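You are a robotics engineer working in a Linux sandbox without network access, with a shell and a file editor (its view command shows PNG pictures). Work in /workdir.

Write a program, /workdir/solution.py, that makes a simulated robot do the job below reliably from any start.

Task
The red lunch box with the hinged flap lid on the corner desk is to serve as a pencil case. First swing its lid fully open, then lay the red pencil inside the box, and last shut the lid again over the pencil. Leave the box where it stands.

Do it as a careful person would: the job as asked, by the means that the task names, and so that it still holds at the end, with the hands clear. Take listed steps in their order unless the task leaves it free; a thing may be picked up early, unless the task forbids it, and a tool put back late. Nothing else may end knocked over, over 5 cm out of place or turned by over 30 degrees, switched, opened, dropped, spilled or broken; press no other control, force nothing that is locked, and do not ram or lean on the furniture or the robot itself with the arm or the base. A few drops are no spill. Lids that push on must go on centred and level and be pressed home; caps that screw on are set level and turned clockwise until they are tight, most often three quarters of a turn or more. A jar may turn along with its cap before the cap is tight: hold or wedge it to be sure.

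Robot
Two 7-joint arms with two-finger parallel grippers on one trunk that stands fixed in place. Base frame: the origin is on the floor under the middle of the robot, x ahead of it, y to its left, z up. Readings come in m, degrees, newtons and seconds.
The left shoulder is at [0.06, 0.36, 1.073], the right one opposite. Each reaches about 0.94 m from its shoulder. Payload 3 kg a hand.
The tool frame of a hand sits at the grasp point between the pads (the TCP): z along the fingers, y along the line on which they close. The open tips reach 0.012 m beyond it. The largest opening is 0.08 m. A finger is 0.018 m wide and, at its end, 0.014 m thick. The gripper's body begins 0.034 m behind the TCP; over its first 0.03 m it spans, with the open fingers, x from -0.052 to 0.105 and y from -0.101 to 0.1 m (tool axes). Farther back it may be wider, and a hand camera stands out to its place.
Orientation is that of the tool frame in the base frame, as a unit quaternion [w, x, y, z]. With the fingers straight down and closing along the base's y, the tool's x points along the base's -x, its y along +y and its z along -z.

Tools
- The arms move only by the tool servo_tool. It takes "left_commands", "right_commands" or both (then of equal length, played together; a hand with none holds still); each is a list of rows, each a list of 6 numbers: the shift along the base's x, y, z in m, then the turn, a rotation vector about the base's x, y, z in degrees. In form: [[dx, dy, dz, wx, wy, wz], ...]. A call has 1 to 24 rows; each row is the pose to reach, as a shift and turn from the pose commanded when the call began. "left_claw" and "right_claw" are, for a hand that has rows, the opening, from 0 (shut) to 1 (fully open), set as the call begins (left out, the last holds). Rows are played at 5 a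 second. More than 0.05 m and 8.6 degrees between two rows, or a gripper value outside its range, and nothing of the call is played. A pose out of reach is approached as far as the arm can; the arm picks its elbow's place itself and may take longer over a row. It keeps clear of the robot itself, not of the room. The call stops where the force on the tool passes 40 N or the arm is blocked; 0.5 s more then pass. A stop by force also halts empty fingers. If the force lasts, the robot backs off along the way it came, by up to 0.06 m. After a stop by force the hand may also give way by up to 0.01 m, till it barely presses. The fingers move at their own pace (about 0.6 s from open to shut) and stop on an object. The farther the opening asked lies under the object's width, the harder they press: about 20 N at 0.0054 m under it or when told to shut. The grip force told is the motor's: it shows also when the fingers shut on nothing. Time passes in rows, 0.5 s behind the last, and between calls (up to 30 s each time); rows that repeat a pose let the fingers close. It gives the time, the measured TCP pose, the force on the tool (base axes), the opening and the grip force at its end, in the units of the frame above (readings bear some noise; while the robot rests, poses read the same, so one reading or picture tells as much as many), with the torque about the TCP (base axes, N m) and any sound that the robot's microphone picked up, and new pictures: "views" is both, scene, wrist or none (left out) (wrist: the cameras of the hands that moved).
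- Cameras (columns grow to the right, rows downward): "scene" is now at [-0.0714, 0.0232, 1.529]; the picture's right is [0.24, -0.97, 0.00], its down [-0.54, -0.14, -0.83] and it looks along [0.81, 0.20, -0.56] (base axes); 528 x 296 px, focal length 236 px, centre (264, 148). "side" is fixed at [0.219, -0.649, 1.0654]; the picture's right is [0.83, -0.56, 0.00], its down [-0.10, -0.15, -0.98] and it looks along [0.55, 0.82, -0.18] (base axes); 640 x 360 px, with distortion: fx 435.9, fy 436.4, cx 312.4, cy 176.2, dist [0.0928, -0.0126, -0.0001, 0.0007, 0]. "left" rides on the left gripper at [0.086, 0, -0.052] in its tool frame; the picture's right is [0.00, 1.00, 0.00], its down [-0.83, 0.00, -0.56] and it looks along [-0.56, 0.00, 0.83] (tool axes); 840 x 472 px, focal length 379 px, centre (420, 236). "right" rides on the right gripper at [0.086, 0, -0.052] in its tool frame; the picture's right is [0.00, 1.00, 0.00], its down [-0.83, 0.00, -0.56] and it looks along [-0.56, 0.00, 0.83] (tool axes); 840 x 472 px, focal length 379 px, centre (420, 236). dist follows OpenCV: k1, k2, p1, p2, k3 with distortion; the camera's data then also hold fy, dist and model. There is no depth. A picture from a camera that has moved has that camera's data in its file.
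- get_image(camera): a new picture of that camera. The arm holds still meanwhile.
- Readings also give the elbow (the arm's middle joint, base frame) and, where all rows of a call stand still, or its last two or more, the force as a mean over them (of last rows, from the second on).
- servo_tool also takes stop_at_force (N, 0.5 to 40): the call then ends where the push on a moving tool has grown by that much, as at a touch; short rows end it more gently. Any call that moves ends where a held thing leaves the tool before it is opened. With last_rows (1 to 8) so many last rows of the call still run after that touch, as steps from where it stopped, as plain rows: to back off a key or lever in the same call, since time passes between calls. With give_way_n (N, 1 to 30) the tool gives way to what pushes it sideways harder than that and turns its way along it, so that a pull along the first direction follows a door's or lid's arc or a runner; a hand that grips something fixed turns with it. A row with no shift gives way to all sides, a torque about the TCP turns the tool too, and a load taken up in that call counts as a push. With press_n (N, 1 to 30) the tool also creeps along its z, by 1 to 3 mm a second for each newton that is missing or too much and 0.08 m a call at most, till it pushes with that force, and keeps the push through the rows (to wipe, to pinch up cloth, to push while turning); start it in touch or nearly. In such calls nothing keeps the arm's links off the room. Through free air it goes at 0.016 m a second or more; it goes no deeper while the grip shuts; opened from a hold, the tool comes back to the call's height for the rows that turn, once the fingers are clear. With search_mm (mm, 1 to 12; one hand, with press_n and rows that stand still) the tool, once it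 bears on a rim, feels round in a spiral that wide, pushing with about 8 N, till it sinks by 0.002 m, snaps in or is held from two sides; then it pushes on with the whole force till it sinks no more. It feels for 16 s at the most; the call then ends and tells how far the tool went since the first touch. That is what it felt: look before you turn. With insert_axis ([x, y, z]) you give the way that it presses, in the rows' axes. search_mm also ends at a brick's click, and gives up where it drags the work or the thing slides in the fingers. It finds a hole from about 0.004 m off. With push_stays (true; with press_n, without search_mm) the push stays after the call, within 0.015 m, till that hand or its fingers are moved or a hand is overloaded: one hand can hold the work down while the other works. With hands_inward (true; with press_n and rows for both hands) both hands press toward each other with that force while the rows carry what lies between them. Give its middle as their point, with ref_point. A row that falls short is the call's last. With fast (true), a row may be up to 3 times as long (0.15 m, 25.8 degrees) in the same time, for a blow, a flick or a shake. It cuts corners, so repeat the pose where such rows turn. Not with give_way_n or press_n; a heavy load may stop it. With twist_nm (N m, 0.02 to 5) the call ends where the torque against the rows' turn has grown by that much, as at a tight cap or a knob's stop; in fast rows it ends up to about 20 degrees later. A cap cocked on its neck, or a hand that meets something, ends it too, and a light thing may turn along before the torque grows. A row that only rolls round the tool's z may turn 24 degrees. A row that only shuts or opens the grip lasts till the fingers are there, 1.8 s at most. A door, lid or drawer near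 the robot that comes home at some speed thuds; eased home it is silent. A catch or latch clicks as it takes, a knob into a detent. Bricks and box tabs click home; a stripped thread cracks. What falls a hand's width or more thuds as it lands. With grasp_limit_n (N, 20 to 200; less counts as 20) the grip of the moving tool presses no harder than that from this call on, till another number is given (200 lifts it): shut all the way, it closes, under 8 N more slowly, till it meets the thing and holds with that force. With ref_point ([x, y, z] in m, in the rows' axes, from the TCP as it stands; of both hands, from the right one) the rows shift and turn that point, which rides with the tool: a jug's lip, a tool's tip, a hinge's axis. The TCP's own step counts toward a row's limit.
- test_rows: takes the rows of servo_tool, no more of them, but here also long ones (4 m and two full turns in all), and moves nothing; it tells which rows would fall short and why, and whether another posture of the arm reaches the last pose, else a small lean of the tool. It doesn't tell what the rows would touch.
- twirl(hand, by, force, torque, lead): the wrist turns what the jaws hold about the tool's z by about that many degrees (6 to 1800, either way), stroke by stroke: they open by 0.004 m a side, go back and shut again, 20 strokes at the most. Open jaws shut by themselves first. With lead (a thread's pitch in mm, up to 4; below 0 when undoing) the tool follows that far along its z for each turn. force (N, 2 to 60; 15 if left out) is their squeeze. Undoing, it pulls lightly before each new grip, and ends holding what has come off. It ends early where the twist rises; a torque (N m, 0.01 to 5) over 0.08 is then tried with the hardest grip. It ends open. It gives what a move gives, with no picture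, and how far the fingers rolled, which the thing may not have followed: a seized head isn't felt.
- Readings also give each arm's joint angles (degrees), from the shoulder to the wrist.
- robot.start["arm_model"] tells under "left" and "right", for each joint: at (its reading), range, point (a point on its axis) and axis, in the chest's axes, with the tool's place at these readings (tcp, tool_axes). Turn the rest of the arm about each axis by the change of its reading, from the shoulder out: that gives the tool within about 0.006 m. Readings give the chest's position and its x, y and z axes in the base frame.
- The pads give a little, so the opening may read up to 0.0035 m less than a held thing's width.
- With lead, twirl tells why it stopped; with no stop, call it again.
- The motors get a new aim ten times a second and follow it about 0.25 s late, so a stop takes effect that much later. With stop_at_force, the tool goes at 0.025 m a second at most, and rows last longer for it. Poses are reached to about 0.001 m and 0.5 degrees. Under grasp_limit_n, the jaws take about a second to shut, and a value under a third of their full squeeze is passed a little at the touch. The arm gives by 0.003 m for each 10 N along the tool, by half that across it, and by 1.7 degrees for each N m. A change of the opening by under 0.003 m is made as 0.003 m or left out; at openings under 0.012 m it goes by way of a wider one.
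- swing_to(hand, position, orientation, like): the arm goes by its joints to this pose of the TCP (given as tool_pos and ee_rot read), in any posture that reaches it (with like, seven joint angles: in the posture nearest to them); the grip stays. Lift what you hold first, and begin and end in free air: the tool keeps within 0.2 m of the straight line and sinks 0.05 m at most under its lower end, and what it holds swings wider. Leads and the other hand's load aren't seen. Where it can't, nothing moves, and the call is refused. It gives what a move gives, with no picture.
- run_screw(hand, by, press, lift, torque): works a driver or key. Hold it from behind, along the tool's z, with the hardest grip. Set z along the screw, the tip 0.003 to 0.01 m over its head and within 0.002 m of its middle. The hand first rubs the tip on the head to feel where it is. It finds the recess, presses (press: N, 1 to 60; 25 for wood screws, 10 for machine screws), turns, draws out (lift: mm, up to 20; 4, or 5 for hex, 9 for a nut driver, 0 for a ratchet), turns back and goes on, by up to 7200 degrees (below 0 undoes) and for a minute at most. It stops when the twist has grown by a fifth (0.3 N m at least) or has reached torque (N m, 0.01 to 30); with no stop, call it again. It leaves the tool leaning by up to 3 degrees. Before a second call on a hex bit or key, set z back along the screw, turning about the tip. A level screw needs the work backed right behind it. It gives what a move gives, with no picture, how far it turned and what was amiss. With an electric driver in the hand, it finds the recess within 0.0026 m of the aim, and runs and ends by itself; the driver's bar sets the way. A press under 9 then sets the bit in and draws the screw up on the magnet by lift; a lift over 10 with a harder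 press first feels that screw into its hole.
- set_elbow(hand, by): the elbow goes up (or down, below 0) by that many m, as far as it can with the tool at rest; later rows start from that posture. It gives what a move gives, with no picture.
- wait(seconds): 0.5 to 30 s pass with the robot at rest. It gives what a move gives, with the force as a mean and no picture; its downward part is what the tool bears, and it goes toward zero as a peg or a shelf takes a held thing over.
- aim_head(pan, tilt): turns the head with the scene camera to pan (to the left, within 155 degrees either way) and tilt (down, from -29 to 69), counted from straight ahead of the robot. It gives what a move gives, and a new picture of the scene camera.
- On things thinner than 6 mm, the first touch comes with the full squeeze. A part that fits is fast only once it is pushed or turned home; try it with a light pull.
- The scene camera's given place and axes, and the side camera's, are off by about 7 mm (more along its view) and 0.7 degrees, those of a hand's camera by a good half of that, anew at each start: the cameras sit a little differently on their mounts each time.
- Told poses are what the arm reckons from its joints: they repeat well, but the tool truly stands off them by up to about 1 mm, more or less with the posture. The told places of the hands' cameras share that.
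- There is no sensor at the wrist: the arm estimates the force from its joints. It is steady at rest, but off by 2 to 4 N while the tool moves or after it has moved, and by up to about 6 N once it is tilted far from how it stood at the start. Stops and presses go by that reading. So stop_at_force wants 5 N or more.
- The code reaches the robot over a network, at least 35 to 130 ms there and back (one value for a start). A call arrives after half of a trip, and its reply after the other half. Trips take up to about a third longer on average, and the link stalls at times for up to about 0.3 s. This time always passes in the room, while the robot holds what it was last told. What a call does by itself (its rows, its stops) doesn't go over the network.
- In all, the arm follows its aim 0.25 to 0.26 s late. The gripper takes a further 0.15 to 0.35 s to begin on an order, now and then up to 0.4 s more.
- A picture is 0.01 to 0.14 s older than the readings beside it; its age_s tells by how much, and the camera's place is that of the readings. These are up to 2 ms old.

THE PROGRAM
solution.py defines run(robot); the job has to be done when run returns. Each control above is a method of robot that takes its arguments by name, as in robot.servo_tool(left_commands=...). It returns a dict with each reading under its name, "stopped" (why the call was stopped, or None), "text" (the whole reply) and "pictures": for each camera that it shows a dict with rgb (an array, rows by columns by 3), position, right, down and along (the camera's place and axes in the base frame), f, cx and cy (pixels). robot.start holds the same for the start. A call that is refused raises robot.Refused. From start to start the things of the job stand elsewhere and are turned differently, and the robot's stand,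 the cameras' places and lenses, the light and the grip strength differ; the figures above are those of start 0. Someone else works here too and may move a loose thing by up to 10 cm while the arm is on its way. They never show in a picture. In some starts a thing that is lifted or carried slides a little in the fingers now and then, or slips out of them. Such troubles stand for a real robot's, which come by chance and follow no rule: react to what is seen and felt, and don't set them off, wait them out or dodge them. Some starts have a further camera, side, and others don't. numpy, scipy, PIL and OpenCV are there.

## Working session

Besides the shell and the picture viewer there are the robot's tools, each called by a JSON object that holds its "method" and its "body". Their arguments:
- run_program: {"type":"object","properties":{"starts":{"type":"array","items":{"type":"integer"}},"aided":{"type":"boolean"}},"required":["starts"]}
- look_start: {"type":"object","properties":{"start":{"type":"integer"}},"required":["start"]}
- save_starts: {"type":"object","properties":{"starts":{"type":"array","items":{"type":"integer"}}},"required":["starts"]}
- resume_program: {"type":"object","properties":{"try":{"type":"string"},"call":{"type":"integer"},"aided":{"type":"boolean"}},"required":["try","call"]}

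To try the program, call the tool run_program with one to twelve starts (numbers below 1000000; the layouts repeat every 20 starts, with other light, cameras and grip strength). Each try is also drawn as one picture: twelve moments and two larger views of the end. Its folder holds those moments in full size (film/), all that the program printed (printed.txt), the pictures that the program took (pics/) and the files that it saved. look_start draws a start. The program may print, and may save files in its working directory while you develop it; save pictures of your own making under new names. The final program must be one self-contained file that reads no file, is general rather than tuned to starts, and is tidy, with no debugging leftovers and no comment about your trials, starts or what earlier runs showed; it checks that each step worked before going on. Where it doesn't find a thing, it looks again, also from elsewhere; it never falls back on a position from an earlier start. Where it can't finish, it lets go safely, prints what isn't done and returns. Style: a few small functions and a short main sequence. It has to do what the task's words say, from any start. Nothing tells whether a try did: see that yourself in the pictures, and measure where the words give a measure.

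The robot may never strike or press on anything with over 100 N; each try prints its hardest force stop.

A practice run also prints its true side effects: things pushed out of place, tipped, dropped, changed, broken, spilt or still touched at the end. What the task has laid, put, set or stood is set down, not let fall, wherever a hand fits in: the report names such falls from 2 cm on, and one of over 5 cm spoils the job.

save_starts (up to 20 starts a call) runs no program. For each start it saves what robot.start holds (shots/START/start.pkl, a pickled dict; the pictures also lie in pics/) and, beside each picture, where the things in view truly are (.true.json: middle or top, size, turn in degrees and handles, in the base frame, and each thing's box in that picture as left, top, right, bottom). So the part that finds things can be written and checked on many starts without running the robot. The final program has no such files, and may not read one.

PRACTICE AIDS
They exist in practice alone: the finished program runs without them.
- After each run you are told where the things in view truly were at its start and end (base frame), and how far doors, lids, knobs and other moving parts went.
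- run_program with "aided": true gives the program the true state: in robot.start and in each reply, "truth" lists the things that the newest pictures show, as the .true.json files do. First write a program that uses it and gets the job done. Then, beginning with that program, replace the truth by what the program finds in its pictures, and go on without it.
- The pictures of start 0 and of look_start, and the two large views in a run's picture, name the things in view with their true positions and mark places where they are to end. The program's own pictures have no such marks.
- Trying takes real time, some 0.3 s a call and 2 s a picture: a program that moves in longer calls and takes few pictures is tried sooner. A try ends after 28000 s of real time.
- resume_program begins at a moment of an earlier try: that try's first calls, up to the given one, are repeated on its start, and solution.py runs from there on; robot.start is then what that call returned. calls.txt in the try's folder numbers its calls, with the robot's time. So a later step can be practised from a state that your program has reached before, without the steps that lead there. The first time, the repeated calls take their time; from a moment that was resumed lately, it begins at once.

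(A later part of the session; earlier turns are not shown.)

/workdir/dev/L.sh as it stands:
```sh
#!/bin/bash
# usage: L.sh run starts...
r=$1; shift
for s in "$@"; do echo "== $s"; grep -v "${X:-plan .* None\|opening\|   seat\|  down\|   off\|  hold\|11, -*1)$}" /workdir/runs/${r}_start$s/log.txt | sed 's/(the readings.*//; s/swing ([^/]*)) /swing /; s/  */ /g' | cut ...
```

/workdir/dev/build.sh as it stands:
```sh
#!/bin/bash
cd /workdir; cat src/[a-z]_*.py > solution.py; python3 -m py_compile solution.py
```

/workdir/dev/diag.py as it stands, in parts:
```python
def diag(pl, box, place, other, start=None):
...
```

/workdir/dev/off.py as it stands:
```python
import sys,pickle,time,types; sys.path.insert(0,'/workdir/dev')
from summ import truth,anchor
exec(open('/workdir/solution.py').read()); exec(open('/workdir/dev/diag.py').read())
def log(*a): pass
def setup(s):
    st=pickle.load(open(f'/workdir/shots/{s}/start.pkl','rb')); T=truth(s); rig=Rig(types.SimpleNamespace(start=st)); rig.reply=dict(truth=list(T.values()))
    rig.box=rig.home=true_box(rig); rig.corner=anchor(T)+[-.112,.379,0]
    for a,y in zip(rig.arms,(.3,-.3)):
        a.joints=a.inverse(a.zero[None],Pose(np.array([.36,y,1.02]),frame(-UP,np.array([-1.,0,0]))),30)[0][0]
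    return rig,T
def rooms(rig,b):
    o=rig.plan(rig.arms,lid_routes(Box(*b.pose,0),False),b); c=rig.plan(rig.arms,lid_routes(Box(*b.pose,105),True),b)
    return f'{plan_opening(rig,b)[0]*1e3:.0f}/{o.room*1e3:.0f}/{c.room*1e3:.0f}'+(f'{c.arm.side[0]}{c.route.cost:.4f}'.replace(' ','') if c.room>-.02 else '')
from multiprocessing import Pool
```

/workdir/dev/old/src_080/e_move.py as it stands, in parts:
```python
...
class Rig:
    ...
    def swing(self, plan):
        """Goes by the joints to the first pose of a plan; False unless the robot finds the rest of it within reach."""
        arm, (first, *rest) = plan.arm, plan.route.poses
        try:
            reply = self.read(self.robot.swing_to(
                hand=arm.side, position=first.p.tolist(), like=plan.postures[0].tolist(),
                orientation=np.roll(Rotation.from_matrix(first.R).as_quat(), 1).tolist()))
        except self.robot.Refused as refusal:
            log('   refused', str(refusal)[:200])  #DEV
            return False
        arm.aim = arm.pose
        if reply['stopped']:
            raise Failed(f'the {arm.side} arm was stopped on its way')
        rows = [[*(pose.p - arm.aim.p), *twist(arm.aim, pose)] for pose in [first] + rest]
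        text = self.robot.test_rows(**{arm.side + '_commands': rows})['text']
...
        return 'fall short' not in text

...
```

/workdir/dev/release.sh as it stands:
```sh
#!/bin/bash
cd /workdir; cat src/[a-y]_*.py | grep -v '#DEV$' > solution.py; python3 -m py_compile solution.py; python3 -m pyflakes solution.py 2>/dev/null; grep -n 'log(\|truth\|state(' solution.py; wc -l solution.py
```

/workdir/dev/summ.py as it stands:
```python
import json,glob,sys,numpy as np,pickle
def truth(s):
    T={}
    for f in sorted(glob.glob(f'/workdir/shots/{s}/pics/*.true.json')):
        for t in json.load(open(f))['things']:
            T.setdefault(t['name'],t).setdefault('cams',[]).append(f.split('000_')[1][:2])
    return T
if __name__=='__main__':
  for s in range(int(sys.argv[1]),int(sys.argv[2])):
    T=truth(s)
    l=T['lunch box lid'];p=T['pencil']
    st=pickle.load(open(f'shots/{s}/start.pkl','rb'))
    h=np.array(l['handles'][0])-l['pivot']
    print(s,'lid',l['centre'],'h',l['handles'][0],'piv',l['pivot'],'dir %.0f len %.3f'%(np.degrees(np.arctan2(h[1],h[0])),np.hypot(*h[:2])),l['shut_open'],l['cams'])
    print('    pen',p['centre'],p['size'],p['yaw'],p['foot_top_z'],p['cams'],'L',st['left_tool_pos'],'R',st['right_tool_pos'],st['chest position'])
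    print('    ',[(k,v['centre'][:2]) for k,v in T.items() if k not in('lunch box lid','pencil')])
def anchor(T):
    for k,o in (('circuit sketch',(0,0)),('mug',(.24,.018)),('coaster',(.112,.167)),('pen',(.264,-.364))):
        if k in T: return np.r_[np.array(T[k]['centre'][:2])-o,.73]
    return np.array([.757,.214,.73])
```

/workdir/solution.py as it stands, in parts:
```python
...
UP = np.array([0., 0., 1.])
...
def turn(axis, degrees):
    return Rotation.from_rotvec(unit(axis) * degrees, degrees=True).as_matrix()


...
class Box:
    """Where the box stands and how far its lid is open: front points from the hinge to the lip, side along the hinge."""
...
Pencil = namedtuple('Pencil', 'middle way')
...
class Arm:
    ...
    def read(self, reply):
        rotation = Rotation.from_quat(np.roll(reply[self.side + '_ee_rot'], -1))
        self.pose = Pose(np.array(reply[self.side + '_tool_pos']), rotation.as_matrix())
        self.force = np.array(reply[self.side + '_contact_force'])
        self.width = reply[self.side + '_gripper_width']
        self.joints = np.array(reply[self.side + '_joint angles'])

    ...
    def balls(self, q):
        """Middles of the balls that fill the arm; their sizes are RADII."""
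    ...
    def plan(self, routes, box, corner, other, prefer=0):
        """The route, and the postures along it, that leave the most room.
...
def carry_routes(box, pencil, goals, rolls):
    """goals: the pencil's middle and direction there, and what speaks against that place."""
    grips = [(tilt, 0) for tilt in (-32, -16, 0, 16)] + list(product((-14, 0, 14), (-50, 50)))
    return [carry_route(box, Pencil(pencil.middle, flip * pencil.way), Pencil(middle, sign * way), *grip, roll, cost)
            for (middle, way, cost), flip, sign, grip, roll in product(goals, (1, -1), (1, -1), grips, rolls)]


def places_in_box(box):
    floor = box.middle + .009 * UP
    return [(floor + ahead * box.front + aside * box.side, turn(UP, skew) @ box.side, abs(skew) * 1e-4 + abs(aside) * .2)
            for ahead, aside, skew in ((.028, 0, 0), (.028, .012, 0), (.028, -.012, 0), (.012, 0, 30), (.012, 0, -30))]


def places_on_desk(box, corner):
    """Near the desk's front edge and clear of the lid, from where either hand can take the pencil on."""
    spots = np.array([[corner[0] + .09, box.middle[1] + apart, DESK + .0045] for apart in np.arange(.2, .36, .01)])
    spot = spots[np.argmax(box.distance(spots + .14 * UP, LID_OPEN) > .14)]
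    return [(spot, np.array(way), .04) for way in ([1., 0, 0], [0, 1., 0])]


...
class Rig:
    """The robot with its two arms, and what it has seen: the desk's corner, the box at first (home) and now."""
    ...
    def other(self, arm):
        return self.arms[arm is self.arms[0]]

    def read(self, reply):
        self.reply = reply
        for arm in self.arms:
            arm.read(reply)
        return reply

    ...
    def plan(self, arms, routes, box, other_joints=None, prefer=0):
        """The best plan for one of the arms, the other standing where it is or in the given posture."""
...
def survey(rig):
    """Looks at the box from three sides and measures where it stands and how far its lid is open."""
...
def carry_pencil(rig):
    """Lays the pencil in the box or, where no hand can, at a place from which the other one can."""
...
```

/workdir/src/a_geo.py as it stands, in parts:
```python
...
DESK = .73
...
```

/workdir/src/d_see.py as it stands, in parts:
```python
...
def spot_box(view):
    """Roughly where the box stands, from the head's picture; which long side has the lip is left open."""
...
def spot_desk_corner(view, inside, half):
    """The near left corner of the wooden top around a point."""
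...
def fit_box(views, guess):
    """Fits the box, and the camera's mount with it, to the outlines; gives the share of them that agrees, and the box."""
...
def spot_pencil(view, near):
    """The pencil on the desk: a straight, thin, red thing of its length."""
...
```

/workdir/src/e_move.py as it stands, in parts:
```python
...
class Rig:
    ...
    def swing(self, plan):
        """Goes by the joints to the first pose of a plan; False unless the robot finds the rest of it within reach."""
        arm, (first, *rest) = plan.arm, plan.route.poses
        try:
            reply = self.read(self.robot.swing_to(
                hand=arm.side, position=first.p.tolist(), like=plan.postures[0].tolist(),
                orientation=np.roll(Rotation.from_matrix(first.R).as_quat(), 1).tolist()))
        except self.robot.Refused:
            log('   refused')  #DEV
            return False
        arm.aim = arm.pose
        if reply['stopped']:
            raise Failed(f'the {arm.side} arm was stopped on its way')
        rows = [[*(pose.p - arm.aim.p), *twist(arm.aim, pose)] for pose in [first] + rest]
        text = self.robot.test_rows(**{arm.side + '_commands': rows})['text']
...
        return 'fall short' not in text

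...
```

```bash
cd /workdir; bash dev/build.sh; cp solution.py dev/devbuild.py; cp dev/release_2.py solution.py; sed -i "s#/workdir/solution.py#/workdir/dev/devbuild.py#" dev/off.py
cat > dev/mk.sh <<'EOF'
#!/bin/bash
cd /workdir; cat src/[a-z]_*.py > dev/devbuild.py; python3 -m py_compile dev/devbuild.py
EOF
cat > dev/p1.py <<'EOF'
exec(open('/workdir/dev/off.py').read())
rig,T=setup(0)
pencil=Pencil(np.array([.686,.05,.734]),turn(UP,-30)[:,0])
for box in (Box(.747,-.135,-89,105),Box(.753,-.148,-87,105)):
  for name,goals,rolls in (('box',places_in_box(box),(-12,0,12)),('desk',places_on_desk(box,rig.corner),(0,))):
    routes=carry_routes(box,pencil,goals,rolls)
    for a in rig.arms:
        t=time.time(); p=rig.plan([a],routes,box); o=rig.other(a)
        print(name,a.side,len(routes),round(p.room*1e3),round(time.time()-t,1),diag(p,box,rig.corner,o.balls(o.joints[None])[0]),np.round(p.route.poses[1].R[:,0],2),np.round(p.route.poses[1].R[:,2],2),p.route.widths)
EOF
python3 dev/p1.py; python3 - <<'EOF'
import json,glob
for f in sorted(glob.glob('/workdir/runs/087_start30000/pics/*left.png')): print(f)
EOF
```

```text
box left 600 0 3.8 near1@13(9,) reach19@13(0,) [ 0.73 -0.42  0.53] [ 0.46 -0.26 -0.85] [0.045]
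box right 600 1 4.9 near1@13(20,) desk32@1(20,) [ 0.73 -0.42  0.53] [ 0.46 -0.26 -0.85] [0.045]
desk left 80 30 0.6 room31@-4(21,)[  9. -25.  28.] joint32@-10(3,) [ 0.73 -0.42  0.53] [ 0.46 -0.26 -0.85] [0.045]
desk right 80 18 0.6 near18@-2(29,) joint25@13(2,) [ 0.73 -0.42  0.53] [ 0.46 -0.26 -0.85] [0.045]
box left 600 0 3.8 near1@13(20,) reach14@13(0,) [ 0.73 -0.42  0.53] [ 0.46 -0.26 -0.85] [0.045]
box right 600 11 4.8 near11@-1(30,) joint23@13(2,) [ 0.83 -0.48  0.28] [ 0.24 -0.14 -0.96] [0.045]
desk left 80 30 0.7 joint31@13(5,) desk32@1(20,) [ 0.73 -0.42  0.53] [ 0.46 -0.26 -0.85] [0.045]
desk right 80 30 0.6 desk32@1(20,) room32@1(20,)[  6. -40.   5.] [ 0.73 -0.42  0.53] [ 0.46 -0.26 -0.85] [0.045]
/workdir/runs/087_start30000/pics/000_left.png
/workdir/runs/087_start30000/pics/005_left.png
/workdir/runs/087_start30000/pics/154_left.png
/workdir/runs/087_start30000/pics/178_left.png
/workdir/runs/087_start30000/pics/201_left.png
/workdir/runs/087_start30000/pics/224_left.png
/workdir/runs/087_start30000/pics/246_left.png
/workdir/runs/087_start30000/pics/269_left.png
```

```bash
cd /workdir; cat > dev/p2.py <<'EOF'
exec(open('/workdir/dev/off.py').read())
import json
def load(f):
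    j=json.load(open(f+'.json')); v=dict(j); v['rgb']=cv2.imread(f+'.png')[...,::-1].copy()
    for k in ('position','right','down','along'): v[k]=np.array(v[k])
    return v
d='/workdir/runs/087_start30000/pics/'
print(open(d+'154_left.json').read())
v=load(d+'002_scene'); b=spot_box(v); c=spot_desk_corner(v,b.middle,.9); print(b.pose,c)
inside=c+[.07,-.12,0]; c2=spot_desk_corner(load(d+'005_left'),inside,.25); print(c2)
for n in (154,178,201):
    print(spot_pencil(load(d+f'{n}_left'),np.array([.545+.17,-.135+.25,DESK])))
EOF
python3 dev/p2.py; ls runs/087_start30000/pics | grep png | paste -sd' '
```

```text
{"position": [0.7775, 0.1758, 1.1034], "right": [0.8084, -0.5886, 0.0016], "down": [-0.5873, -0.8065, 0.0682], "along": [-0.0389, -0.0561, -0.9976], "f": 379.3, "cx": 420.0, "cy": 236.0, "age_s": 0.02}
[ 0.75397499 -0.13986639 89.81783706] [0.55397499 0.51213361 0.73      ]
[0.56197499 0.48613361 0.73      ]
Pencil(middle=array([0.68769164, 0.05150774, 0.734     ]), way=array([ 0.87069189, -0.49182887,  0.        ]))
Pencil(middle=array([0.68792182, 0.0517868 , 0.734     ]), way=array([ 0.87089396, -0.49147097, -0.        ]))
Pencil(middle=array([0.68769879, 0.05172368, 0.734     ]), way=array([ 0.87073022, -0.49176101, -0.        ]))
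000_left.png 000_right.png 000_scene.png 000_side.png 002_scene.png 005_left.png 012_right.png 015_right.png 019_right.png 025_right.png 054_right.png 057_right.png 061_right.png 068_right.png 093_right.png 097_right.png 100_right.png 104_right.png 107_right.png 110_right.png 118_right.png 141_right.png 144_right.png 147_right.png 154_left.png 166_right.png 169_right.png 172_right.png 178_left.png 189_right.png 193_right.png 196_right.png 201_left.png 212_right.png 215_right.png 219_right.png 224_left.png 235_right.png 238_right.png 241_right.png 246_left.png 257_right.png 260_right.png 263_right.png 269_left.png 279_right.png 282_right.png 286_right.png
```

View /workdir/runs/087_start30000/pics/154_left.png

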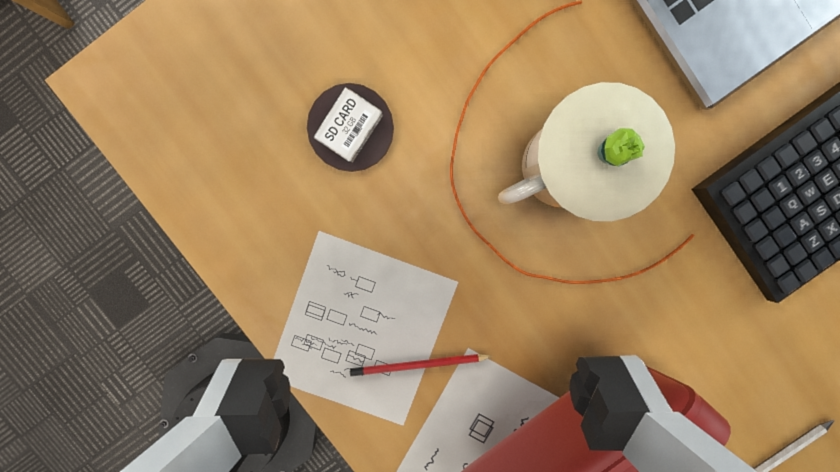

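```bash
cd /workdir; sed -i "s/        except self.robot.Refused:/        except self.robot.Refused as refusal:/; s/log('   refused')  #DEV/log('   refused', str(refusal)[:400])  #DEV/" src/e_move.py; sed -i "s#| grep -v '\#DEV\$' >#| grep -v '\#DEV\$' | sed 's/Refused as refusal:/Refused:/' >#" dev/release.sh; cat dev/release.sh; sed -n 60,110p src/e_move.py; bash dev/build.sh
```

```text
#!/bin/bash
cd /workdir; cat src/[a-y]_*.py | grep -v '#DEV$' | sed 's/Refused as refusal:/Refused:/' > solution.py; python3 -m py_compile solution.py; python3 -m pyflakes solution.py 2>/dev/null; grep -n 'log(\|truth\|state(' solution.py; wc -l solution.py

    def grip(self, arm, width, **options):
        self.move({arm: [arm.aim] * 4}, claw=width, **options)

    def plan(self, arms, routes, box, other_joints=None, prefer=0):
        """The best plan for one of the arms, the other standing where it is or in the given posture."""
        plans = []
        for arm in arms:
            other = self.other(arm)
            balls = other.balls(np.array([other.joints if other_joints is None else other_joints]))[0]
            plans.append(arm.plan(routes, box, self.corner, balls, prefer))
        return max(plans, key=lambda plan: plan.score)

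    def swing(self, plan):
        """Goes by the joints to the first pose of a plan; False unless the robot finds the rest of it within reach."""
        arm, (first, *rest) = plan.arm, plan.route.poses
        try:
            reply = self.read(self.robot.swing_to(
                hand=arm.side, position=first.p.tolist(), like=plan.postures[0].tolist(),
                orientation=np.roll(Rotation.from_matrix(first.R).as_quat(), 1).tolist()))
        except self.robot.Refused as refusal:
            log('   refused', str(refusal)[:400])  #DEV
            return False
        arm.aim = arm.pose
        if reply['stopped']:
            raise Failed(f'the {arm.side} arm was stopped on its way')
        rows = [[*(pose.p - arm.aim.p), *twist(arm.aim, pose)] for pose in [first] + rest]
        text = self.robot.test_rows(**{arm.side + '_commands': rows})['text']
        if 'fall short' in text: log('   test', round(plan.score, 3), text[:200])  #DEV
        return 'fall short' not in text

    def set_out(self, arms, routes, prefer=0):
        """Brings one of the arms to the start of the best route that it can follow."""
        for _ in range(4):
            plan = self.plan(arms, routes, self.box, prefer=prefer)
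            log('  plan', plan.arm.side, round(plan.room, 3), round(plan.route.cost, 4))  #DEV
            if plan.room > -.02 and self.swing(plan):
                return plan.arm, plan.route
            routes = [route for route in routes if route is not plan.route] or routes
        raise Failed('no hand finds a way there')


def park(rig, arm):
    spots = [np.array([x, np.sign(arm.points[0, 1]) * y, 1.02]) for x, y in ((.36, .3), (.33, .2))]
    if min(np.linalg.norm(arm.pose.p - spot) for spot in spots) > .01:
        turns = [frame(-UP, turn(UP, yaw) @ [-1, 0, 0]) for yaw in (0, 90)]
        rig.set_out([arm], [Route([Pose(*pose)], [rig.box.angle]) for pose in product(spots, turns)])


def let_go(rig):
    """Sets down a pencil that is still held, and draws the hands back from the things on the desk."""
```

{"method": "run_program", "body": {"starts": [30000,35012,38018,28014], "aided": true}}

```text
start 30000: the program ran to its end; ended at 332 s after 192 calls; force stops 0; side effects: none; picture: runs/088_start30000/film.png
truly, at the start (base frame, m): lunch box lid middle [0.753, -0.151, 0.797], turned to -0.0 degrees (shut 0.0, open 105.0); pencil middle [0.686, 0.051, 0.734], turned -30.0 degrees; mug cover middle [0.915, 0.129, 0.834], turned 0.0 degrees; circuit sketch middle [0.657, 0.114, 0.73], its own corners [[0.549, 0.132, 0.73], [0.631, 0.008, 0.73], [0.764, 0.096, 0.73], [0.683, 0.22, 0.73]], 100% lying open; silver first monitor middle [1.025, 0.339, 1.245], turned to 0.0 degrees (shut 0.0, open 25.0); mug middle [0.897, 0.132, 0.773], turned 170.0 degrees
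truly, at the end (base frame, m): lunch box lid middle [0.754, -0.15, 0.797], turned to -0.0 degrees (shut 0.0, open 105.0); pencil middle [0.76, -0.177, 0.738], turned 3.0 degrees; circuit sketch middle [0.657, 0.114, 0.73], its own corners [[0.549, 0.132, 0.73], [0.631, 0.008, 0.73], [0.764, 0.096, 0.73], [0.683, 0.22, 0.73]], 100% lying open
truly, parts that move: lunch box lid turns from 0 (shut) to 105 (open) degrees: -0 at the start, -0 to 105 on the way, -0 at the end; silver first monitor turns from 0 (shut) to 25 (open) degrees: 0 at the start, 0 to 0 on the way, 0 at the end; office chair seat turns from 0 (shut) to 360 (open) degrees: -0 at the start, -0 to 1.4 on the way, 1.4 at the end

start 35012: the program ran to its end; ended at 301 s after 173 calls; force stops 0; side effects: none; picture: runs/088_start35012/film.png
truly, at the start (base frame, m): lunch box lid middle [0.553, -0.216, 0.797], turned to -0.0 degrees (shut 0.0, open 105.0); pencil middle [0.619, 0.006, 0.734], turned 111.0 degrees; mug cover middle [0.815, 0.079, 0.834], turned 0.0 degrees; circuit sketch middle [0.557, 0.064, 0.73], its own corners [[0.449, 0.082, 0.73], [0.531, -0.042, 0.73], [0.664, 0.046, 0.73], [0.583, 0.17, 0.73]], 100% lying open; mug middle [0.797, 0.082, 0.773], turned 170.0 degrees; test wire middle [0.784, 0.084, 0.731]; memory card box middle [0.669, 0.231, 0.741], turned 20.0 degrees; coaster middle [0.669, 0.231, 0.732], turned 0.0 degrees; timing sketch middle [0.612, -0.168, 0.73], its own corners [[0.591, -0.321, 0.73], [0.741, -0.252, 0.73], [0.632, -0.016, 0.73], [0.483, -0.084, 0.731]], 100% lying open; lunch box middle [0.554, -0.214, 0.752], turned -25.0 degrees; silver first monitor middle [0.925, 0.289, 1.245], turned to 0.0 degrees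 (shut 0.0, open 25.0); fleece wrap middle [0.72, -0.561, 0.79], its own corners [[1.017, -0.641, 0.765], [0.535, -0.287, 0.658], [0.639, -0.547, 0.42], [0.918, -0.683, 0.594]], 17% lying open
truly, at the end (base frame, m): lunch box lid middle [0.55, -0.213, 0.797], turned to -0.0 degrees (shut 0.0, open 105.0); pencil middle [0.539, -0.236, 0.738], turned 155.0 degrees; lunch box middle [0.551, -0.21, 0.752], turned -24.0 degrees; circuit sketch middle [0.557, 0.065, 0.73], its own corners [[0.449, 0.083, 0.73], [0.53, -0.041, 0.73], [0.664, 0.047, 0.73], [0.583, 0.171, 0.73]], 100% lying open; timing sketch middle [0.611, -0.167, 0.73], its own corners [[0.591, -0.319, 0.73], [0.741, -0.25, 0.73], [0.631, -0.014, 0.73], [0.482, -0.084, 0.731]], 100% lying open; memory card box middle [0.669, 0.231, 0.741], turned 20.0 degrees; coaster middle [0.669, 0.231, 0.732], turned 0.0 degrees
truly, parts that move: lunch box lid turns from 0 (shut) to 105 (open) degrees: -0 at the start, -0 to 105 on the way, -0 at the end; silver first monitor turns from 0 (shut) to 25 (open) degrees: 0 at the start, -0.2 to 0 on the way, -0.2 at the end; office chair seat turns from 0 (shut) to 360 (open) degrees: -0 at the start, -0 to -0 on the way, -0 at the end

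start 38018: the program ran to its end; ended at 324 s after 183 calls; force stops 0; side effects: none; picture: runs/088_start38018/film.png
truly, at the start (base frame, m): lunch box lid middle [0.754, -0.211, 0.797], turned to -0.0 degrees (shut 0.0, open 105.0); pencil middle [0.746, 0.133, 0.734], turned -172.0 degrees
truly, at the end (base frame, m): lunch box lid middle [0.75, -0.217, 0.797], turned to -0.0 degrees (shut 0.0, open 105.0); pencil middle [0.759, -0.191, 0.738], turned 153.0 degrees; lunch box top [0.748, -0.219, 0.734], turned 153.0 degrees
truly, parts that move: lunch box lid turns from 0 (shut) to 105 (open) degrees: -0 at the start, -0 to 105 on the way, -0 at the end; silver first monitor turns from 0 (shut) to 25 (open) degrees: 0 at the start, 0 to 0 on the way, 0 at the end; office chair seat turns from 0 (shut) to 360 (open) degrees: -0 at the start, -0 to -0 on the way, -0 at the end

start 28014: the program ran to its end; ended at 721 s after 419 calls; force stops 1, the hardest at 40 N; side effects: none; picture: runs/088_start28014/film.png
truly, at the start (base frame, m): lunch box lid middle [0.716, -0.044, 0.797], turned to -0.0 degrees (shut 0.0, open 105.0); pencil middle [0.709, 0.283, 0.734], turned -49.0 degrees; lunch box middle [0.715, -0.046, 0.752], turned 150.0 degrees
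truly, at the end (base frame, m): lunch box lid middle [0.716, -0.043, 0.797], turned to -0.0 degrees (shut 0.0, open 105.0); pencil middle [0.743, -0.021, 0.738], turned -31.0 degrees
truly, parts that move: lunch box lid turns from 0 (shut) to 105 (open) degrees: -0 at the start, -0 to 105 on the way, -0 at the end; silver first monitor turns from 0 (shut) to 25 (open) degrees: 0 at the start, 0 to 0 on the way, 0 at the end
Once more: the right hand was stopped on its way.
```

```bash
cd /workdir; X=zzz N=90 W=230 dev/L.sh 088 30000 35012 | cut -c1-230
```

```text
== 30000
 plan left 0.03 0.0126
corner [0.554 0.512 0.73 ] [0.56197499 0.48613361 0.73 ]
 plan left 0.029 0
 plan right 0.03 0.0
 plan right 0.03 0.0
 plan right 0.03 0.0
 survey [0.92 0.98] [ 753.4 -147.5 273.4 0.1] [-0.3 0.7 0.3 0.1]
 plan right 0.03 0
 opening [(10, 'r'), (8, 'r'), (-13, 'r')]
 here 0.005
 opening [(10, 'r'), (8, 'r'), (-13, 'r')]
 plan right 0.015 0.0006
 check [-6. 11. 14.]
 off [-0.4 -0.4 -0.1] [ 0.1 -0. -0.1]
 plan left 0.009 0.0018
 seat [ 0.4 -0.1 1.2] [ 0. -0.8 0.2] 0.0571 ((-0.0, [0.75, -0.075, 0.778]), (2.0, 2))
 off [ 0.2 0.1 -0.9] [-0.1 -0.1 -0.1]
 2,1/0/1/-0.0 9,2/1/2/-0.0 14,6/3/0/0.0 18,10/6/1/0.1 19,9/4/6/3.3 0.0576 ((3.3, [0.749, -0.079, 0.776]), (1.0, 1))
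 plan left 0.029 0
 plan right 0.03 0.0
 refused it found no way there; nothing moved
 plan right 0.03 0.0036
 plan right 0.03 0.0
 plan right 0.03 0.0
 survey [0.98] [ 747.4 -149.1 273.4 3. ] [-0.8 0.3 0. 0.4]
 plan right 0.03 0
 here 0.0
 plan right 0.0 0.0096
 off [-0.1 -0.1 0.5] [ 0. -0.1 -0. ]
 check [4. 7. 9.]
 off [-0.3 -0.3 -0.2] [-0.3 -0.1 0.2]
 release [ 0. -1.4 -0.8] [ 0.2 -1.1 -0.9] 0.08
 swing 47/12/-3,-1 44/23/-7,-1 44/33/-7,-1 44/45/-7,-0 41/56/-7,-0 41/67/-7,-0 38/82/-7,-0 38/94/-5,-1 38/105/-6,-2 ((105.0, [0.743, -0.072, 0.775]), (2.0, 0))
 plan right 0.03 0
 plan right 0.03 0.0036
 plan right 0.03 0.0
 plan right 0.03 0.0
 survey [0.42 0.94 0.94] [ 745.8 -143. 272. 105.1] [0. 0.7 0.2 0.1]
 plan right 0.03 0
 plan left 0.027 0.0
 plan left 0.029 0
 plan right 0.005 0.0038
 off [0.2 0. 0.1] [0. 0. 0.]
 pencil [0.687 0.051 0.734] [-6. -2. 0.] ([0.686, 0.051, 0.734], -30.0, 0)
 ground -0.1 [ 2.1 -2. 5.5]
 clear 0.9 [ 1.5 -0.1 0.1]
 hold 0.007 [ 1.7 -0.3 0.2] ([0.684, 0.047, 0.734], -29.0, 0)
 hold 0.007 [ 0.8 0.7 -1.4] ([0.75, -0.17, 0.843], 2.0, 0)
 hold 0.007 [-0.3 0.1 -1.7] ([0.75, -0.17, 0.749], 2.0, 0)
 down 0.007 [-0.2 -1.2 -0.5] ([0.749, -0.171, 0.738], 2.0, 0) ((105.0, [0.743, -0.072, 0.775]), (2.0, 0))
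 plan right 0.03 0.0036
 plan right 0.03 0.0
 plan right 0.03 0.0
 survey [0.34 0.95 0.95] [ 745.8 -143.1 272. 105.2] [0.2 0.7 0.3 0.2]
 plan right 0.03 0
 here 0.007
 plan right 0.007 0.0048
 off [ 0. 0. -0.1] [0. 0. 0.]
 check [ 3. 11. 12.]
 off [ 0.4 -0.1 0.2] [-0.1 -0.1 0.1]
 release [ 2. -0.4 -1.5] [ 2.2 -0.3 -1.6] 0.08
 swing 36/97/1,0 39/86/2,-1 39/74/2,-1 39/60/2,-1 42/48/2,-1 45/36/-0,-0 45/24/-1,-0 48/12/-2,-0 51/3/-3,-0 ((2.6, [0.745, -0.069, 0.775]), (0.0, ''))
 plan right 0.027 0
 plan right 0.03 0.0036
 plan right 0.03 0.0
 plan right 0.03 0.0
 survey [0.99 0.99 0.52] [ 745.7 -139.1 270.6 2.7] [-0.9 0.4 0.4 0.1]
 plan right 0.03 0.0
 plan right 0.03 0.0
 plan right 0.03 0.0
 survey [0.99] [ 745.5 -139.2 270.5 2.8] [-0.8 0.3 0.3 0.2]
 plan right 0.03 0
 plan right 0.03 0.0048
 press 0.0 [0.2 3.4 7. ] 0.8185 ((-0.0, [0.746, -0.066, 0.775]), (0.0, 0), 'heard: click')
 plan right 0.03 0.0
 plan right 0.03 0.0
 plan right 0.03 0.0
 survey [0.99] [ 746.5 -136.4 270.4 0.3] [-0.6 0.5 0.4 0.3]
 plan right 0.03 0
 plan right 0.03 0.006
 slide [ 753. -148. 273.] [-0.4 1.1 3.1] 0.819 ((-0.0, [0.751, -0.076, 0.775]), (3.0, 0))
 plan right 0.03 0.0
 plan right 0.03 0.0
 plan right 0.03 0.0
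 survey [0.99] [ 754.4 -146.4 273.3 0.1] [-0.5 -0.1 0.4 0.1]
 plan right 0.03 0
== 35012
 plan left 0.03 0.0126
corner [0.45 0.432 0.73 ] [0.46181219 0.44222446 0.73 ]
 plan left 0.029 0
 plan right 0.03 0.0
 plan right 0.03 0.0
 plan right 0.03 0.0
 survey [0.9 0.99] [ 553. -213.4 245. 0.3] [-0.4 -1.5 -0.1 0.3]
 plan right 0.03 0
 opening [(12, 'r'), (10, 'r'), (8, 'r')]
 here 0.015
 opening [(12, 'r'), (10, 'r'), (8, 'r')]
 plan right 0.015 0.0006
 check [-9. -1. 1.]
 off [-0.6 -0.5 -0.2] [ 0.1 -0. 0.1]
 plan left 0.024 0.0014
 seat [ 0.6 -0.1 1. ] [-0.2 -0.1 -0. ] 0.0605 ((-0.0, [0.586, -0.149, 0.776]), (-26.0, 1))
 off [-0.2 0.3 0. ] [0.1 0.1 0.1]
 2,1/-0/1/-0.0 10,1/0/1/0.0 16,8/0/1/0.1 19,12/0/6/2.5 0.0605 ((2.5, [0.586, -0.151, 0.775]), (-27.0, 0))
 plan left 0.029 0
 plan right 0.03 0.0
 plan right 0.03 0.0
 plan right 0.03 0.0
 survey [0.99] [ 552. -212.9 243.8 3. ] [-0.5 -1.3 -0.2 0.4]
 plan right 0.03 0
 here 0.018
 plan right 0.018 -0.011
 off [0. 0.1 0.2] [ 0. -0.1 -0.1]
 check [-9. 0. 1.]
 off [ 0.2 0. -0.2] [-0. 0.3 -0.1]
 release [ 0.9 -1.9 6.4] [ 0.6 -1.7 3. ] 0.0794
 swing 70/14/-1,1 70/25/-1,0 70/36/-2,1 70/48/0,1 70/59/-1,1 70/70/-0,0 70/81/-3,-0 70/93/-3,1 70/105/-1,-1 ((105.0, [0.581, -0.147, 0.775]), (-24.0, 0))
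 plan right 0.03 0
 plan right 0.03 0.0
 plan right 0.03 0.0
 plan right 0.03 0.0
 survey [0.18 0.93 0.93] [ 550.4 -211.1 245.4 104.9] [-0. -1.6 -0.4 -0.1]
 plan right 0.03 0
 plan left 0.03 0.005
 plan left 0.029 0
 plan right 0.014 0.0041
 off [ 0. -0.1 0.1] [ 0. -0.1 0.1]
 pencil [ 0.623 -0. 0.734] [-4. 7. 0.] ([0.619, 0.006, 0.734], 111.0, 0)
 ground -0.9 [-1. -1.7 7.3]
 clear 0.6 [-0.5 -1.6 0.8]
 hold 0.0072 [-0.5 -1. 0.6] ([0.619, 0.006, 0.734], 111.0, 0)
 hold 0.006 [-1.8 -0.6 2.5] ([0.54, -0.238, 0.841], 155.0, 36)
 hold 0.006 [-1.2 -0.4 2.8] ([0.54, -0.237, 0.746], 155.0, 36)
 down 0.006 [-1.4 -0.1 8.1] ([0.54, -0.237, 0.738], 155.0, 35) ((105.0, [0.581, -0.147, 0.775]), (-24.0, 0))
 plan right 0.03 0.0
 plan right 0.03 0.0
 plan right 0.03 0.0
 survey [0.21 0.93 0.93] [ 550.4 -211.1 245.3 104.7] [-0. -1.5 -0.4 -0.3]
 plan right 0.03 0
 here 0.018
 plan right 0.018 -0.011
 off [-0.1 0.2 0.1] [0. 0. 0.]
 check [-3. 1. 2.]
 off [-0. 0.3 -0. ] [-0.2 -0. -0.1]
 release [-0.7 1.4 0.5] [-1.1 1.3 0.3] 0.0797
 swing 70/95/3,1 70/84/4,1 70/72/2,0 70/60/-0,-1 70/48/1,-0 70/37/0,0 70/26/0,1 70/14/-0,0 70/3/-0,0 ((2.6, [0.58, -0.146, 0.775]), (-24.0, ''))
 plan right 0.03 0
 plan right 0.03 0.0
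 plan right 0.03 0.0
 plan right 0.03 0.0
 survey [1. 0.33 0.52] [ 549.7 -210.2 245.4 2.6] [ 0. -1.2 -0.3 0. ]
 plan right 0.03 0.0
 plan right 0.03 0.0
 plan right 0.03 0.0
 survey [0.97] [ 549.6 -210.1 245.6 3. ] [-0.1 -1.2 -0.1 0.4]
 plan right 0.03 0
 plan right 0.03 0.0048
 press 0.0 [-3. 0.9 13.2] 0.8182 ((-0.0, [0.581, -0.146, 0.775]), (-24.0, 0), 'heard: click')
 plan right 0.03 0.0
 plan right 0.03 0.0
 plan right 0.03 0.0
 survey [0.99] [ 550. -209.8 245.5 0.3] [-0.5 -1.1 -0.2 0.3]
 plan right 0.03 0
```

```bash
cd /workdir; N=200 W=200 dev/L.sh 088 28014 | grep -v ' plan \| pull\|^ [0-9]' | cut -c1-200 | head -120
```

```text
== 28014
corner [0.592 0.607 0.73 ] [0.60416484 0.60073833 0.73 ]
 survey [0.98 0.91] [716.5 -45.8 60. -0. ] [ 1.1 -1.2 -0.5 -0. ]
 here 0.001
 check [-2. 14. 17.]
 survey [0.96] [714.1 -26.8 57.9 -0.2] [ 0.8 -1.8 -0.6 -0.2]
 here 0.003
 check [-2. 14. 17.]
 survey [0.99] [709.3 -6.7 54.9 -0. ] [ 1. -1.7 -0.4 -0. ]
 here -0.011
 room 0.012 [ 0.02 20. ]
 slide [698. -54. 80.] [1.2 0.2 0.9] 0.8168 ((-0.0, [0.672, -0.08, 0.775]), (149.0, 0))
 survey [0.98] [709.5 -21.2 58.5 -0.4] [-1.3 -2.2 -0.8 -0.4]
 here 0.007
 check [-2. 18. 22.]
 survey [0.98] [705.8 0.2 55.1 0.1] [ 1.2 -2.1 -0.3 0.1]
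 here -0.008
 room 0.012 [ 0.02 20. ]
 slide [698. -54. 80.] [1. 1.3 3. ] 0.8185 ((-0.0, [0.683, -0.124, 0.775]), (168.0, ''))
 survey [0.96] [699.9 -54.1 77.7 0.3] [-0.3 -1.4 -0.4 0.3]
 here 0.015
 check [-1. 16. 18.]
 survey [0.96] [692.7 -51.3 81.1 0.4] [ 0.8 -2.1 -0.4 0.4]
 here 0.015
 check [-1. 16. 18.]
 survey [0.97] [691.9 -48. 81.6 2.8] [-0. -2. -0.3 0.2]
 here 0.023
 check [-2. -0. 2.]
 release [-1. 0.4 -1.8] [-1. 0.3 -0.2] 0.0797
 swing 70/14/0,1 70/25/0,1 70/37/0,0 70/48/0,1 70/60/1,0 70/71/1,1 70/83/2,1 70/95/2,-0 70/105/-1,-0 ((105.0, [0.682, -0.119, 0.775]), (172.0, 0))
 survey [0.32 0.9 0.9 ] [692.5 -47.9 81.7 105.4] [ 0.9 -0.4 -0.2 0.4]
 pencil [0.717 0.287 0.734] [-12. 5. 0.] ([0.709, 0.283, 0.734], -49.0, 0)
 ground -0.8 [-0.5 1. 5.2]
 clear 0.4 [ 0.9 1.2 -1.1]
 survey [0.31 0.92 0.92] [692.5 -47.9 81.7 105.2] [ 0.9 -0.5 -0.2 0.2]
 here 0.023
 check [2. 2. 3.]
 !! stopped in row 4 (right hand): the held thing left the tool; the commanded pose is now the measured one []
FAILED the right hand was stopped on its way
 survey [0.98 0.98 0.48] [693.7 -45.5 81.6 2.8] [ 1.5 -1.3 -0.1 0.2]
 survey [0.97] [694.2 -46.6 81.4 3. ] [ 0.4 -1.9 -0.3 0.4]
 press 0.0 [ 1.4 -3. 7.8] 0.8224 ((2.1, [0.683, -0.119, 0.775]), (172.0, 0))
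 press 0.003 [ 1.5 -4. 13. ] 0.8218 ((1.8, [0.683, -0.12, 0.775]), (172.0, 0))
 !! stopped in row 4 (left hand): the force on the tool passed its limit at 40 N 
 press 0.006 [ 2. 0.7 -0.2] 0.818 ((-0.0, [0.684, -0.12, 0.775]), (172.0, 0), 'heard: click')
 survey [0.98] [695.4 -49.7 81.8 0.1] [ 0.2 -1.7 -0.4 0.1]
 slide [717. -46. 60.] [ 1. -0.3 3.9] 0.8183 ((-0.0, [0.68, -0.107, 0.775]), (151.0, 0))
 survey [0.98] [716.4 -45.3 60.3 -0.2] [ 0.7 -1.5 -0.4 -0.2]
```

```bash
cd /workdir; bash dev/build.sh; cat >> solution.py <<'EOF'

def run(robot):
    st0 = pickle.load(open('/workdir/shots/0/start.pkl','rb')) if False else None
    print(sorted(robot.start.keys()))
    rig = Rig(robot)
    rig.corner = np.array([0.56197499, 0.48613361, 0.73])
    rig.box = Box(.747,-.135,271,105); rig.home = Box(.7534,-.1475,273.4,0.1)
    survey(rig)
    try:
        carry_pencil(rig)
    except Failed as e:
        print(e)
EOF
```

```text
(no output)
```

{"method": "resume_program", "body": {"try": "087_start30000", "call": 124, "aided": true}}

```text
start 30000: the program ran to its end; ended at 267 s after 31 calls; force stops 0; side effects: none; picture: runs/089_start30000/film.png
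truly, at the start (base frame, m): lunch box lid middle [0.753, -0.151, 0.797], turned to -0.0 degrees (shut 0.0, open 105.0); pencil middle [0.686, 0.051, 0.734], turned -30.0 degrees; mug cover middle [0.915, 0.129, 0.834], turned 0.0 degrees; circuit sketch middle [0.657, 0.114, 0.73], its own corners [[0.549, 0.132, 0.73], [0.631, 0.008, 0.73], [0.764, 0.096, 0.73], [0.683, 0.22, 0.73]], 100% lying open; silver first monitor middle [1.025, 0.339, 1.245], turned to 0.0 degrees (shut 0.0, open 25.0); mug middle [0.897, 0.132, 0.773], turned 170.0 degrees
truly, at the end (base frame, m): lunch box lid middle [0.746, -0.008, 0.84], turned to 105.0 degrees (shut 0.0, open 105.0); pencil middle [0.751, -0.148, 0.738], turned 1.0 degrees; lunch box top [0.747, -0.119, 0.734], turned 1.0 degrees; lunch box middle [0.747, -0.119, 0.752], turned 1.0 degrees; timing sketch middle [0.713, -0.118, 0.73], its own corners [[0.693, -0.27, 0.73], [0.842, -0.2, 0.73], [0.732, 0.035, 0.73], [0.583, -0.035, 0.731]], 100% lying open; pen middle [0.921, -0.25, 0.734], turned 0.0 degrees; circuit sketch middle [0.657, 0.114, 0.73], its own corners [[0.55, 0.133, 0.73], [0.63, 0.008, 0.73], [0.765, 0.095, 0.73], [0.684, 0.219, 0.73]], 100% lying open; mug cover middle [0.915, 0.129, 0.834], turned 0.0 degrees; mug middle [0.897, 0.132, 0.773], turned 170.0 degrees; test wire middle [0.884, 0.134, 0.731]; fleece wrap middle [0.82, -0.511, 0.79], its own corners [[1.117, -0.591, 0.765], [0.635, -0.237, 0.658], [0.738, -0.498, 0.42], [1.018, -0.633, 0.594]], 17% lying open
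truly, parts that move: lunch box lid turns from 0 (shut) to 105 (open) degrees: -0 at the start, -0 to 105 on the way, 105 at the end; silver first monitor turns from 0 (shut) to 25 (open) degrees: 0 at the start, 0 to 0 on the way, 0 at the end; office chair seat turns from 0 (shut) to 360 (open) degrees: -0 at the start, -0 to -0 on the way, -0 at the end
['arm_model', 'chest axes', 'chest position', 'every row is in reach', 'head pan, tilt', 'left_contact_force', 'left_ee_rot', 'left_elbow', 'left_finger_force', 'left_gripper_width', 'left_joint angles', 'left_tool_pos', 'left_wrist_torque', 'pictures', 'right_contact_force', 'right_ee_rot', 'right_elbow', 'right_finger_force', 'right_gripper_width', 'right_joint angles', 'right_tool_pos', 'right_wrist_torque', 'stopped', 't', 'text', 'truth']
```

```bash
cd /workdir; X=zzz N=90 W=400 dev/L.sh 089 30000; cat runs/089_start30000/calls.txt | tail -32 | paste -sd' '
```

```text
== 30000
 plan right 0.03 0.0036
 plan right 0.03 0.0
 plan right 0.03 0.0
 survey [0.93 0.93 0.93] [ 747.8 -119.2 271. 105. ] [ 0.2 0.4 -0.1 0. ]
 plan right 0.03 0
 plan left 0.03 0.005
 plan left 0.029 0
 plan right 0.001 0.007
 off [ 0. -0.1 -0.1] [0. 0. 0.]
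 pencil [0.688 0.052 0.734] [-6. -3. 0.] ([0.686, 0.05, 0.734], -30.0, 0)
 ground -0.2 [-0.1 0.4 5.6]
 clear 0.7 [0. 0.9 0.1]
 hold 0.0071 [0. 0.9 0.2] ([0.685, 0.047, 0.734], -30.0, 1)
 hold 0.0071 [-0.4 -0.6 -2. ] ([0.751, -0.148, 0.842], 1.0, 0)
 hold 0.0071 [ 0.8 -0.7 0.5] ([0.751, -0.147, 0.748], 1.0, 0)
 down 0.0071 [-0.4 0.2 3.5] ([0.751, -0.148, 0.739], 1.0, 1) ((105.0, [0.746, -0.048, 0.775]), (1.0, 0))
124 199.4 s test_rows 125 204.9 s swing_to 126 205.0 s test_rows 127 205.0 s get_image 128 208.1 s swing_to 129 208.2 s test_rows 130 208.2 s get_image 131 211.2 s swing_to 132 211.2 s test_rows 133 211.2 s get_image 134 216.3 s swing_to 135 216.3 s test_rows 136 220.6 s swing_to 137 220.7 s test_rows 138 222.6 s servo_tool 139 222.7 s get_image 140 226.9 s swing_to 141 227.0 s test_rows 142 239.2 s swing_to 143 239.3 s test_rows 144 242.0 s servo_tool 145 242.1 s get_image 146 243.5 s servo_tool 147 246.0 s servo_tool 148 247.2 s servo_tool 149 250.1 s servo_tool 150 255.6 s servo_tool 151 258.7 s servo_tool 152 260.7 s servo_tool 153 262.0 s servo_tool 154 263.8 s servo_tool 155 267.2 s servo_tool
```

```bash
cd /workdir; cat > dev/p3.py <<'EOF'
exec(open('/workdir/dev/off.py').read())
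import json
def load(f):
    j=json.load(open(f+'.json')); v=dict(j); v['rgb']=cv2.imread(f+'.png')[...,::-1].copy()
    for k in ('position','right','down','along'): v[k]=np.array(v[k])
    return v
d='/workdir/runs/087_start30000/pics/'
rig,T=setup(0); rig.corner=np.array([0.56197499, 0.48613361, 0.73])
for ns in ((141,144,147),(166,169,172),(279,282,286)):
    views=[load(d+f'{n}_right') for n in ns]
    fits=[fit_box(views,Box(.747,-.14,271,a)) for a in (0,60,105)]
    print([(round(s,2),np.round(np.r_[b.pose,b.angle],3)) for s,b in fits])
box=fits[-1][1]
pencil=spot_pencil(load(d+'154_left'),np.array([.545+.17,-.135+.25,DESK]))
routes = carry_routes(box, pencil, places_in_box(box), (-12, 0, 12))
routes += carry_routes(box, pencil, places_on_desk(box, rig.corner), (0,))
for _ in range(4):
    p=rig.plan(rig.arms,routes,box); a=p.arm; o=rig.other(a)
    print(a.side,round(p.room*1e3),round(p.score*1e3),diag(p,box,rig.corner,o.balls(o.joints[None])[0]),np.round(p.route.poses[0].p,3),np.round(p.route.poses[1].R[:,0],2),np.round(p.route.poses[1].R[:,2],2),p.route.widths,np.round(p.postures[0]))
    routes=[r for r in routes if r is not p.route]
print(rig.arms[0].low,rig.arms[0].high)
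EOF
bash dev/mk.sh; python3 dev/p3.py
```

```text
[(np.float64(0.94), array([  0.748,  -0.135, 271.708, 104.99 ])), (np.float64(0.94), array([  0.748,  -0.135, 271.708, 104.99 ])), (np.float64(0.94), array([  0.748,  -0.135, 271.708, 104.99 ]))]
[(np.float64(0.3), array([  0.745,  -0.127, 272.149,  -3.842])), (np.float64(0.94), array([  0.747,  -0.135, 271.614, 104.995])), (np.float64(0.94), array([  0.747,  -0.135, 271.614, 104.995]))]
[(np.float64(0.34), array([  0.747,  -0.134, 271.957, -19.419])), (np.float64(0.94), array([  0.748,  -0.135, 271.664, 105.107])), (np.float64(0.94), array([  0.748,  -0.135, 271.664, 105.107]))]
right 1 -6 near1@-2(29,) desk32@1(20,) [0.63  0.084 0.814] [ 0.74 -0.42  0.53] [ 0.46 -0.26 -0.85] [0.045] [ 28.  50.  18.  88. -62.  51. -67.]
right 1 -9 near1@-2(29,) desk32@1(20,) [0.63  0.084 0.814] [ 0.74 -0.42  0.53] [ 0.46 -0.26 -0.85] [0.045] [ 28.  50.  18.  88. -62.  51. -67.]
right 1 -9 near1@-2(29,) desk32@1(20,) [0.63  0.084 0.814] [ 0.74 -0.42  0.53] [ 0.46 -0.26 -0.85] [0.045] [ 28.  50.  18.  88. -62.  51. -67.]
right 1 -10 near1@-2(29,) desk32@1(20,) [0.63  0.084 0.814] [ 0.74 -0.42  0.53] [ 0.46 -0.26 -0.85] [0.045] [ 28.  50.  18.  88. -62.  51. -67.]
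[-164.  -99. -164.    6. -164.  -33. -209.] [164.  99. 164. 174. 164. 179. 119.]
```

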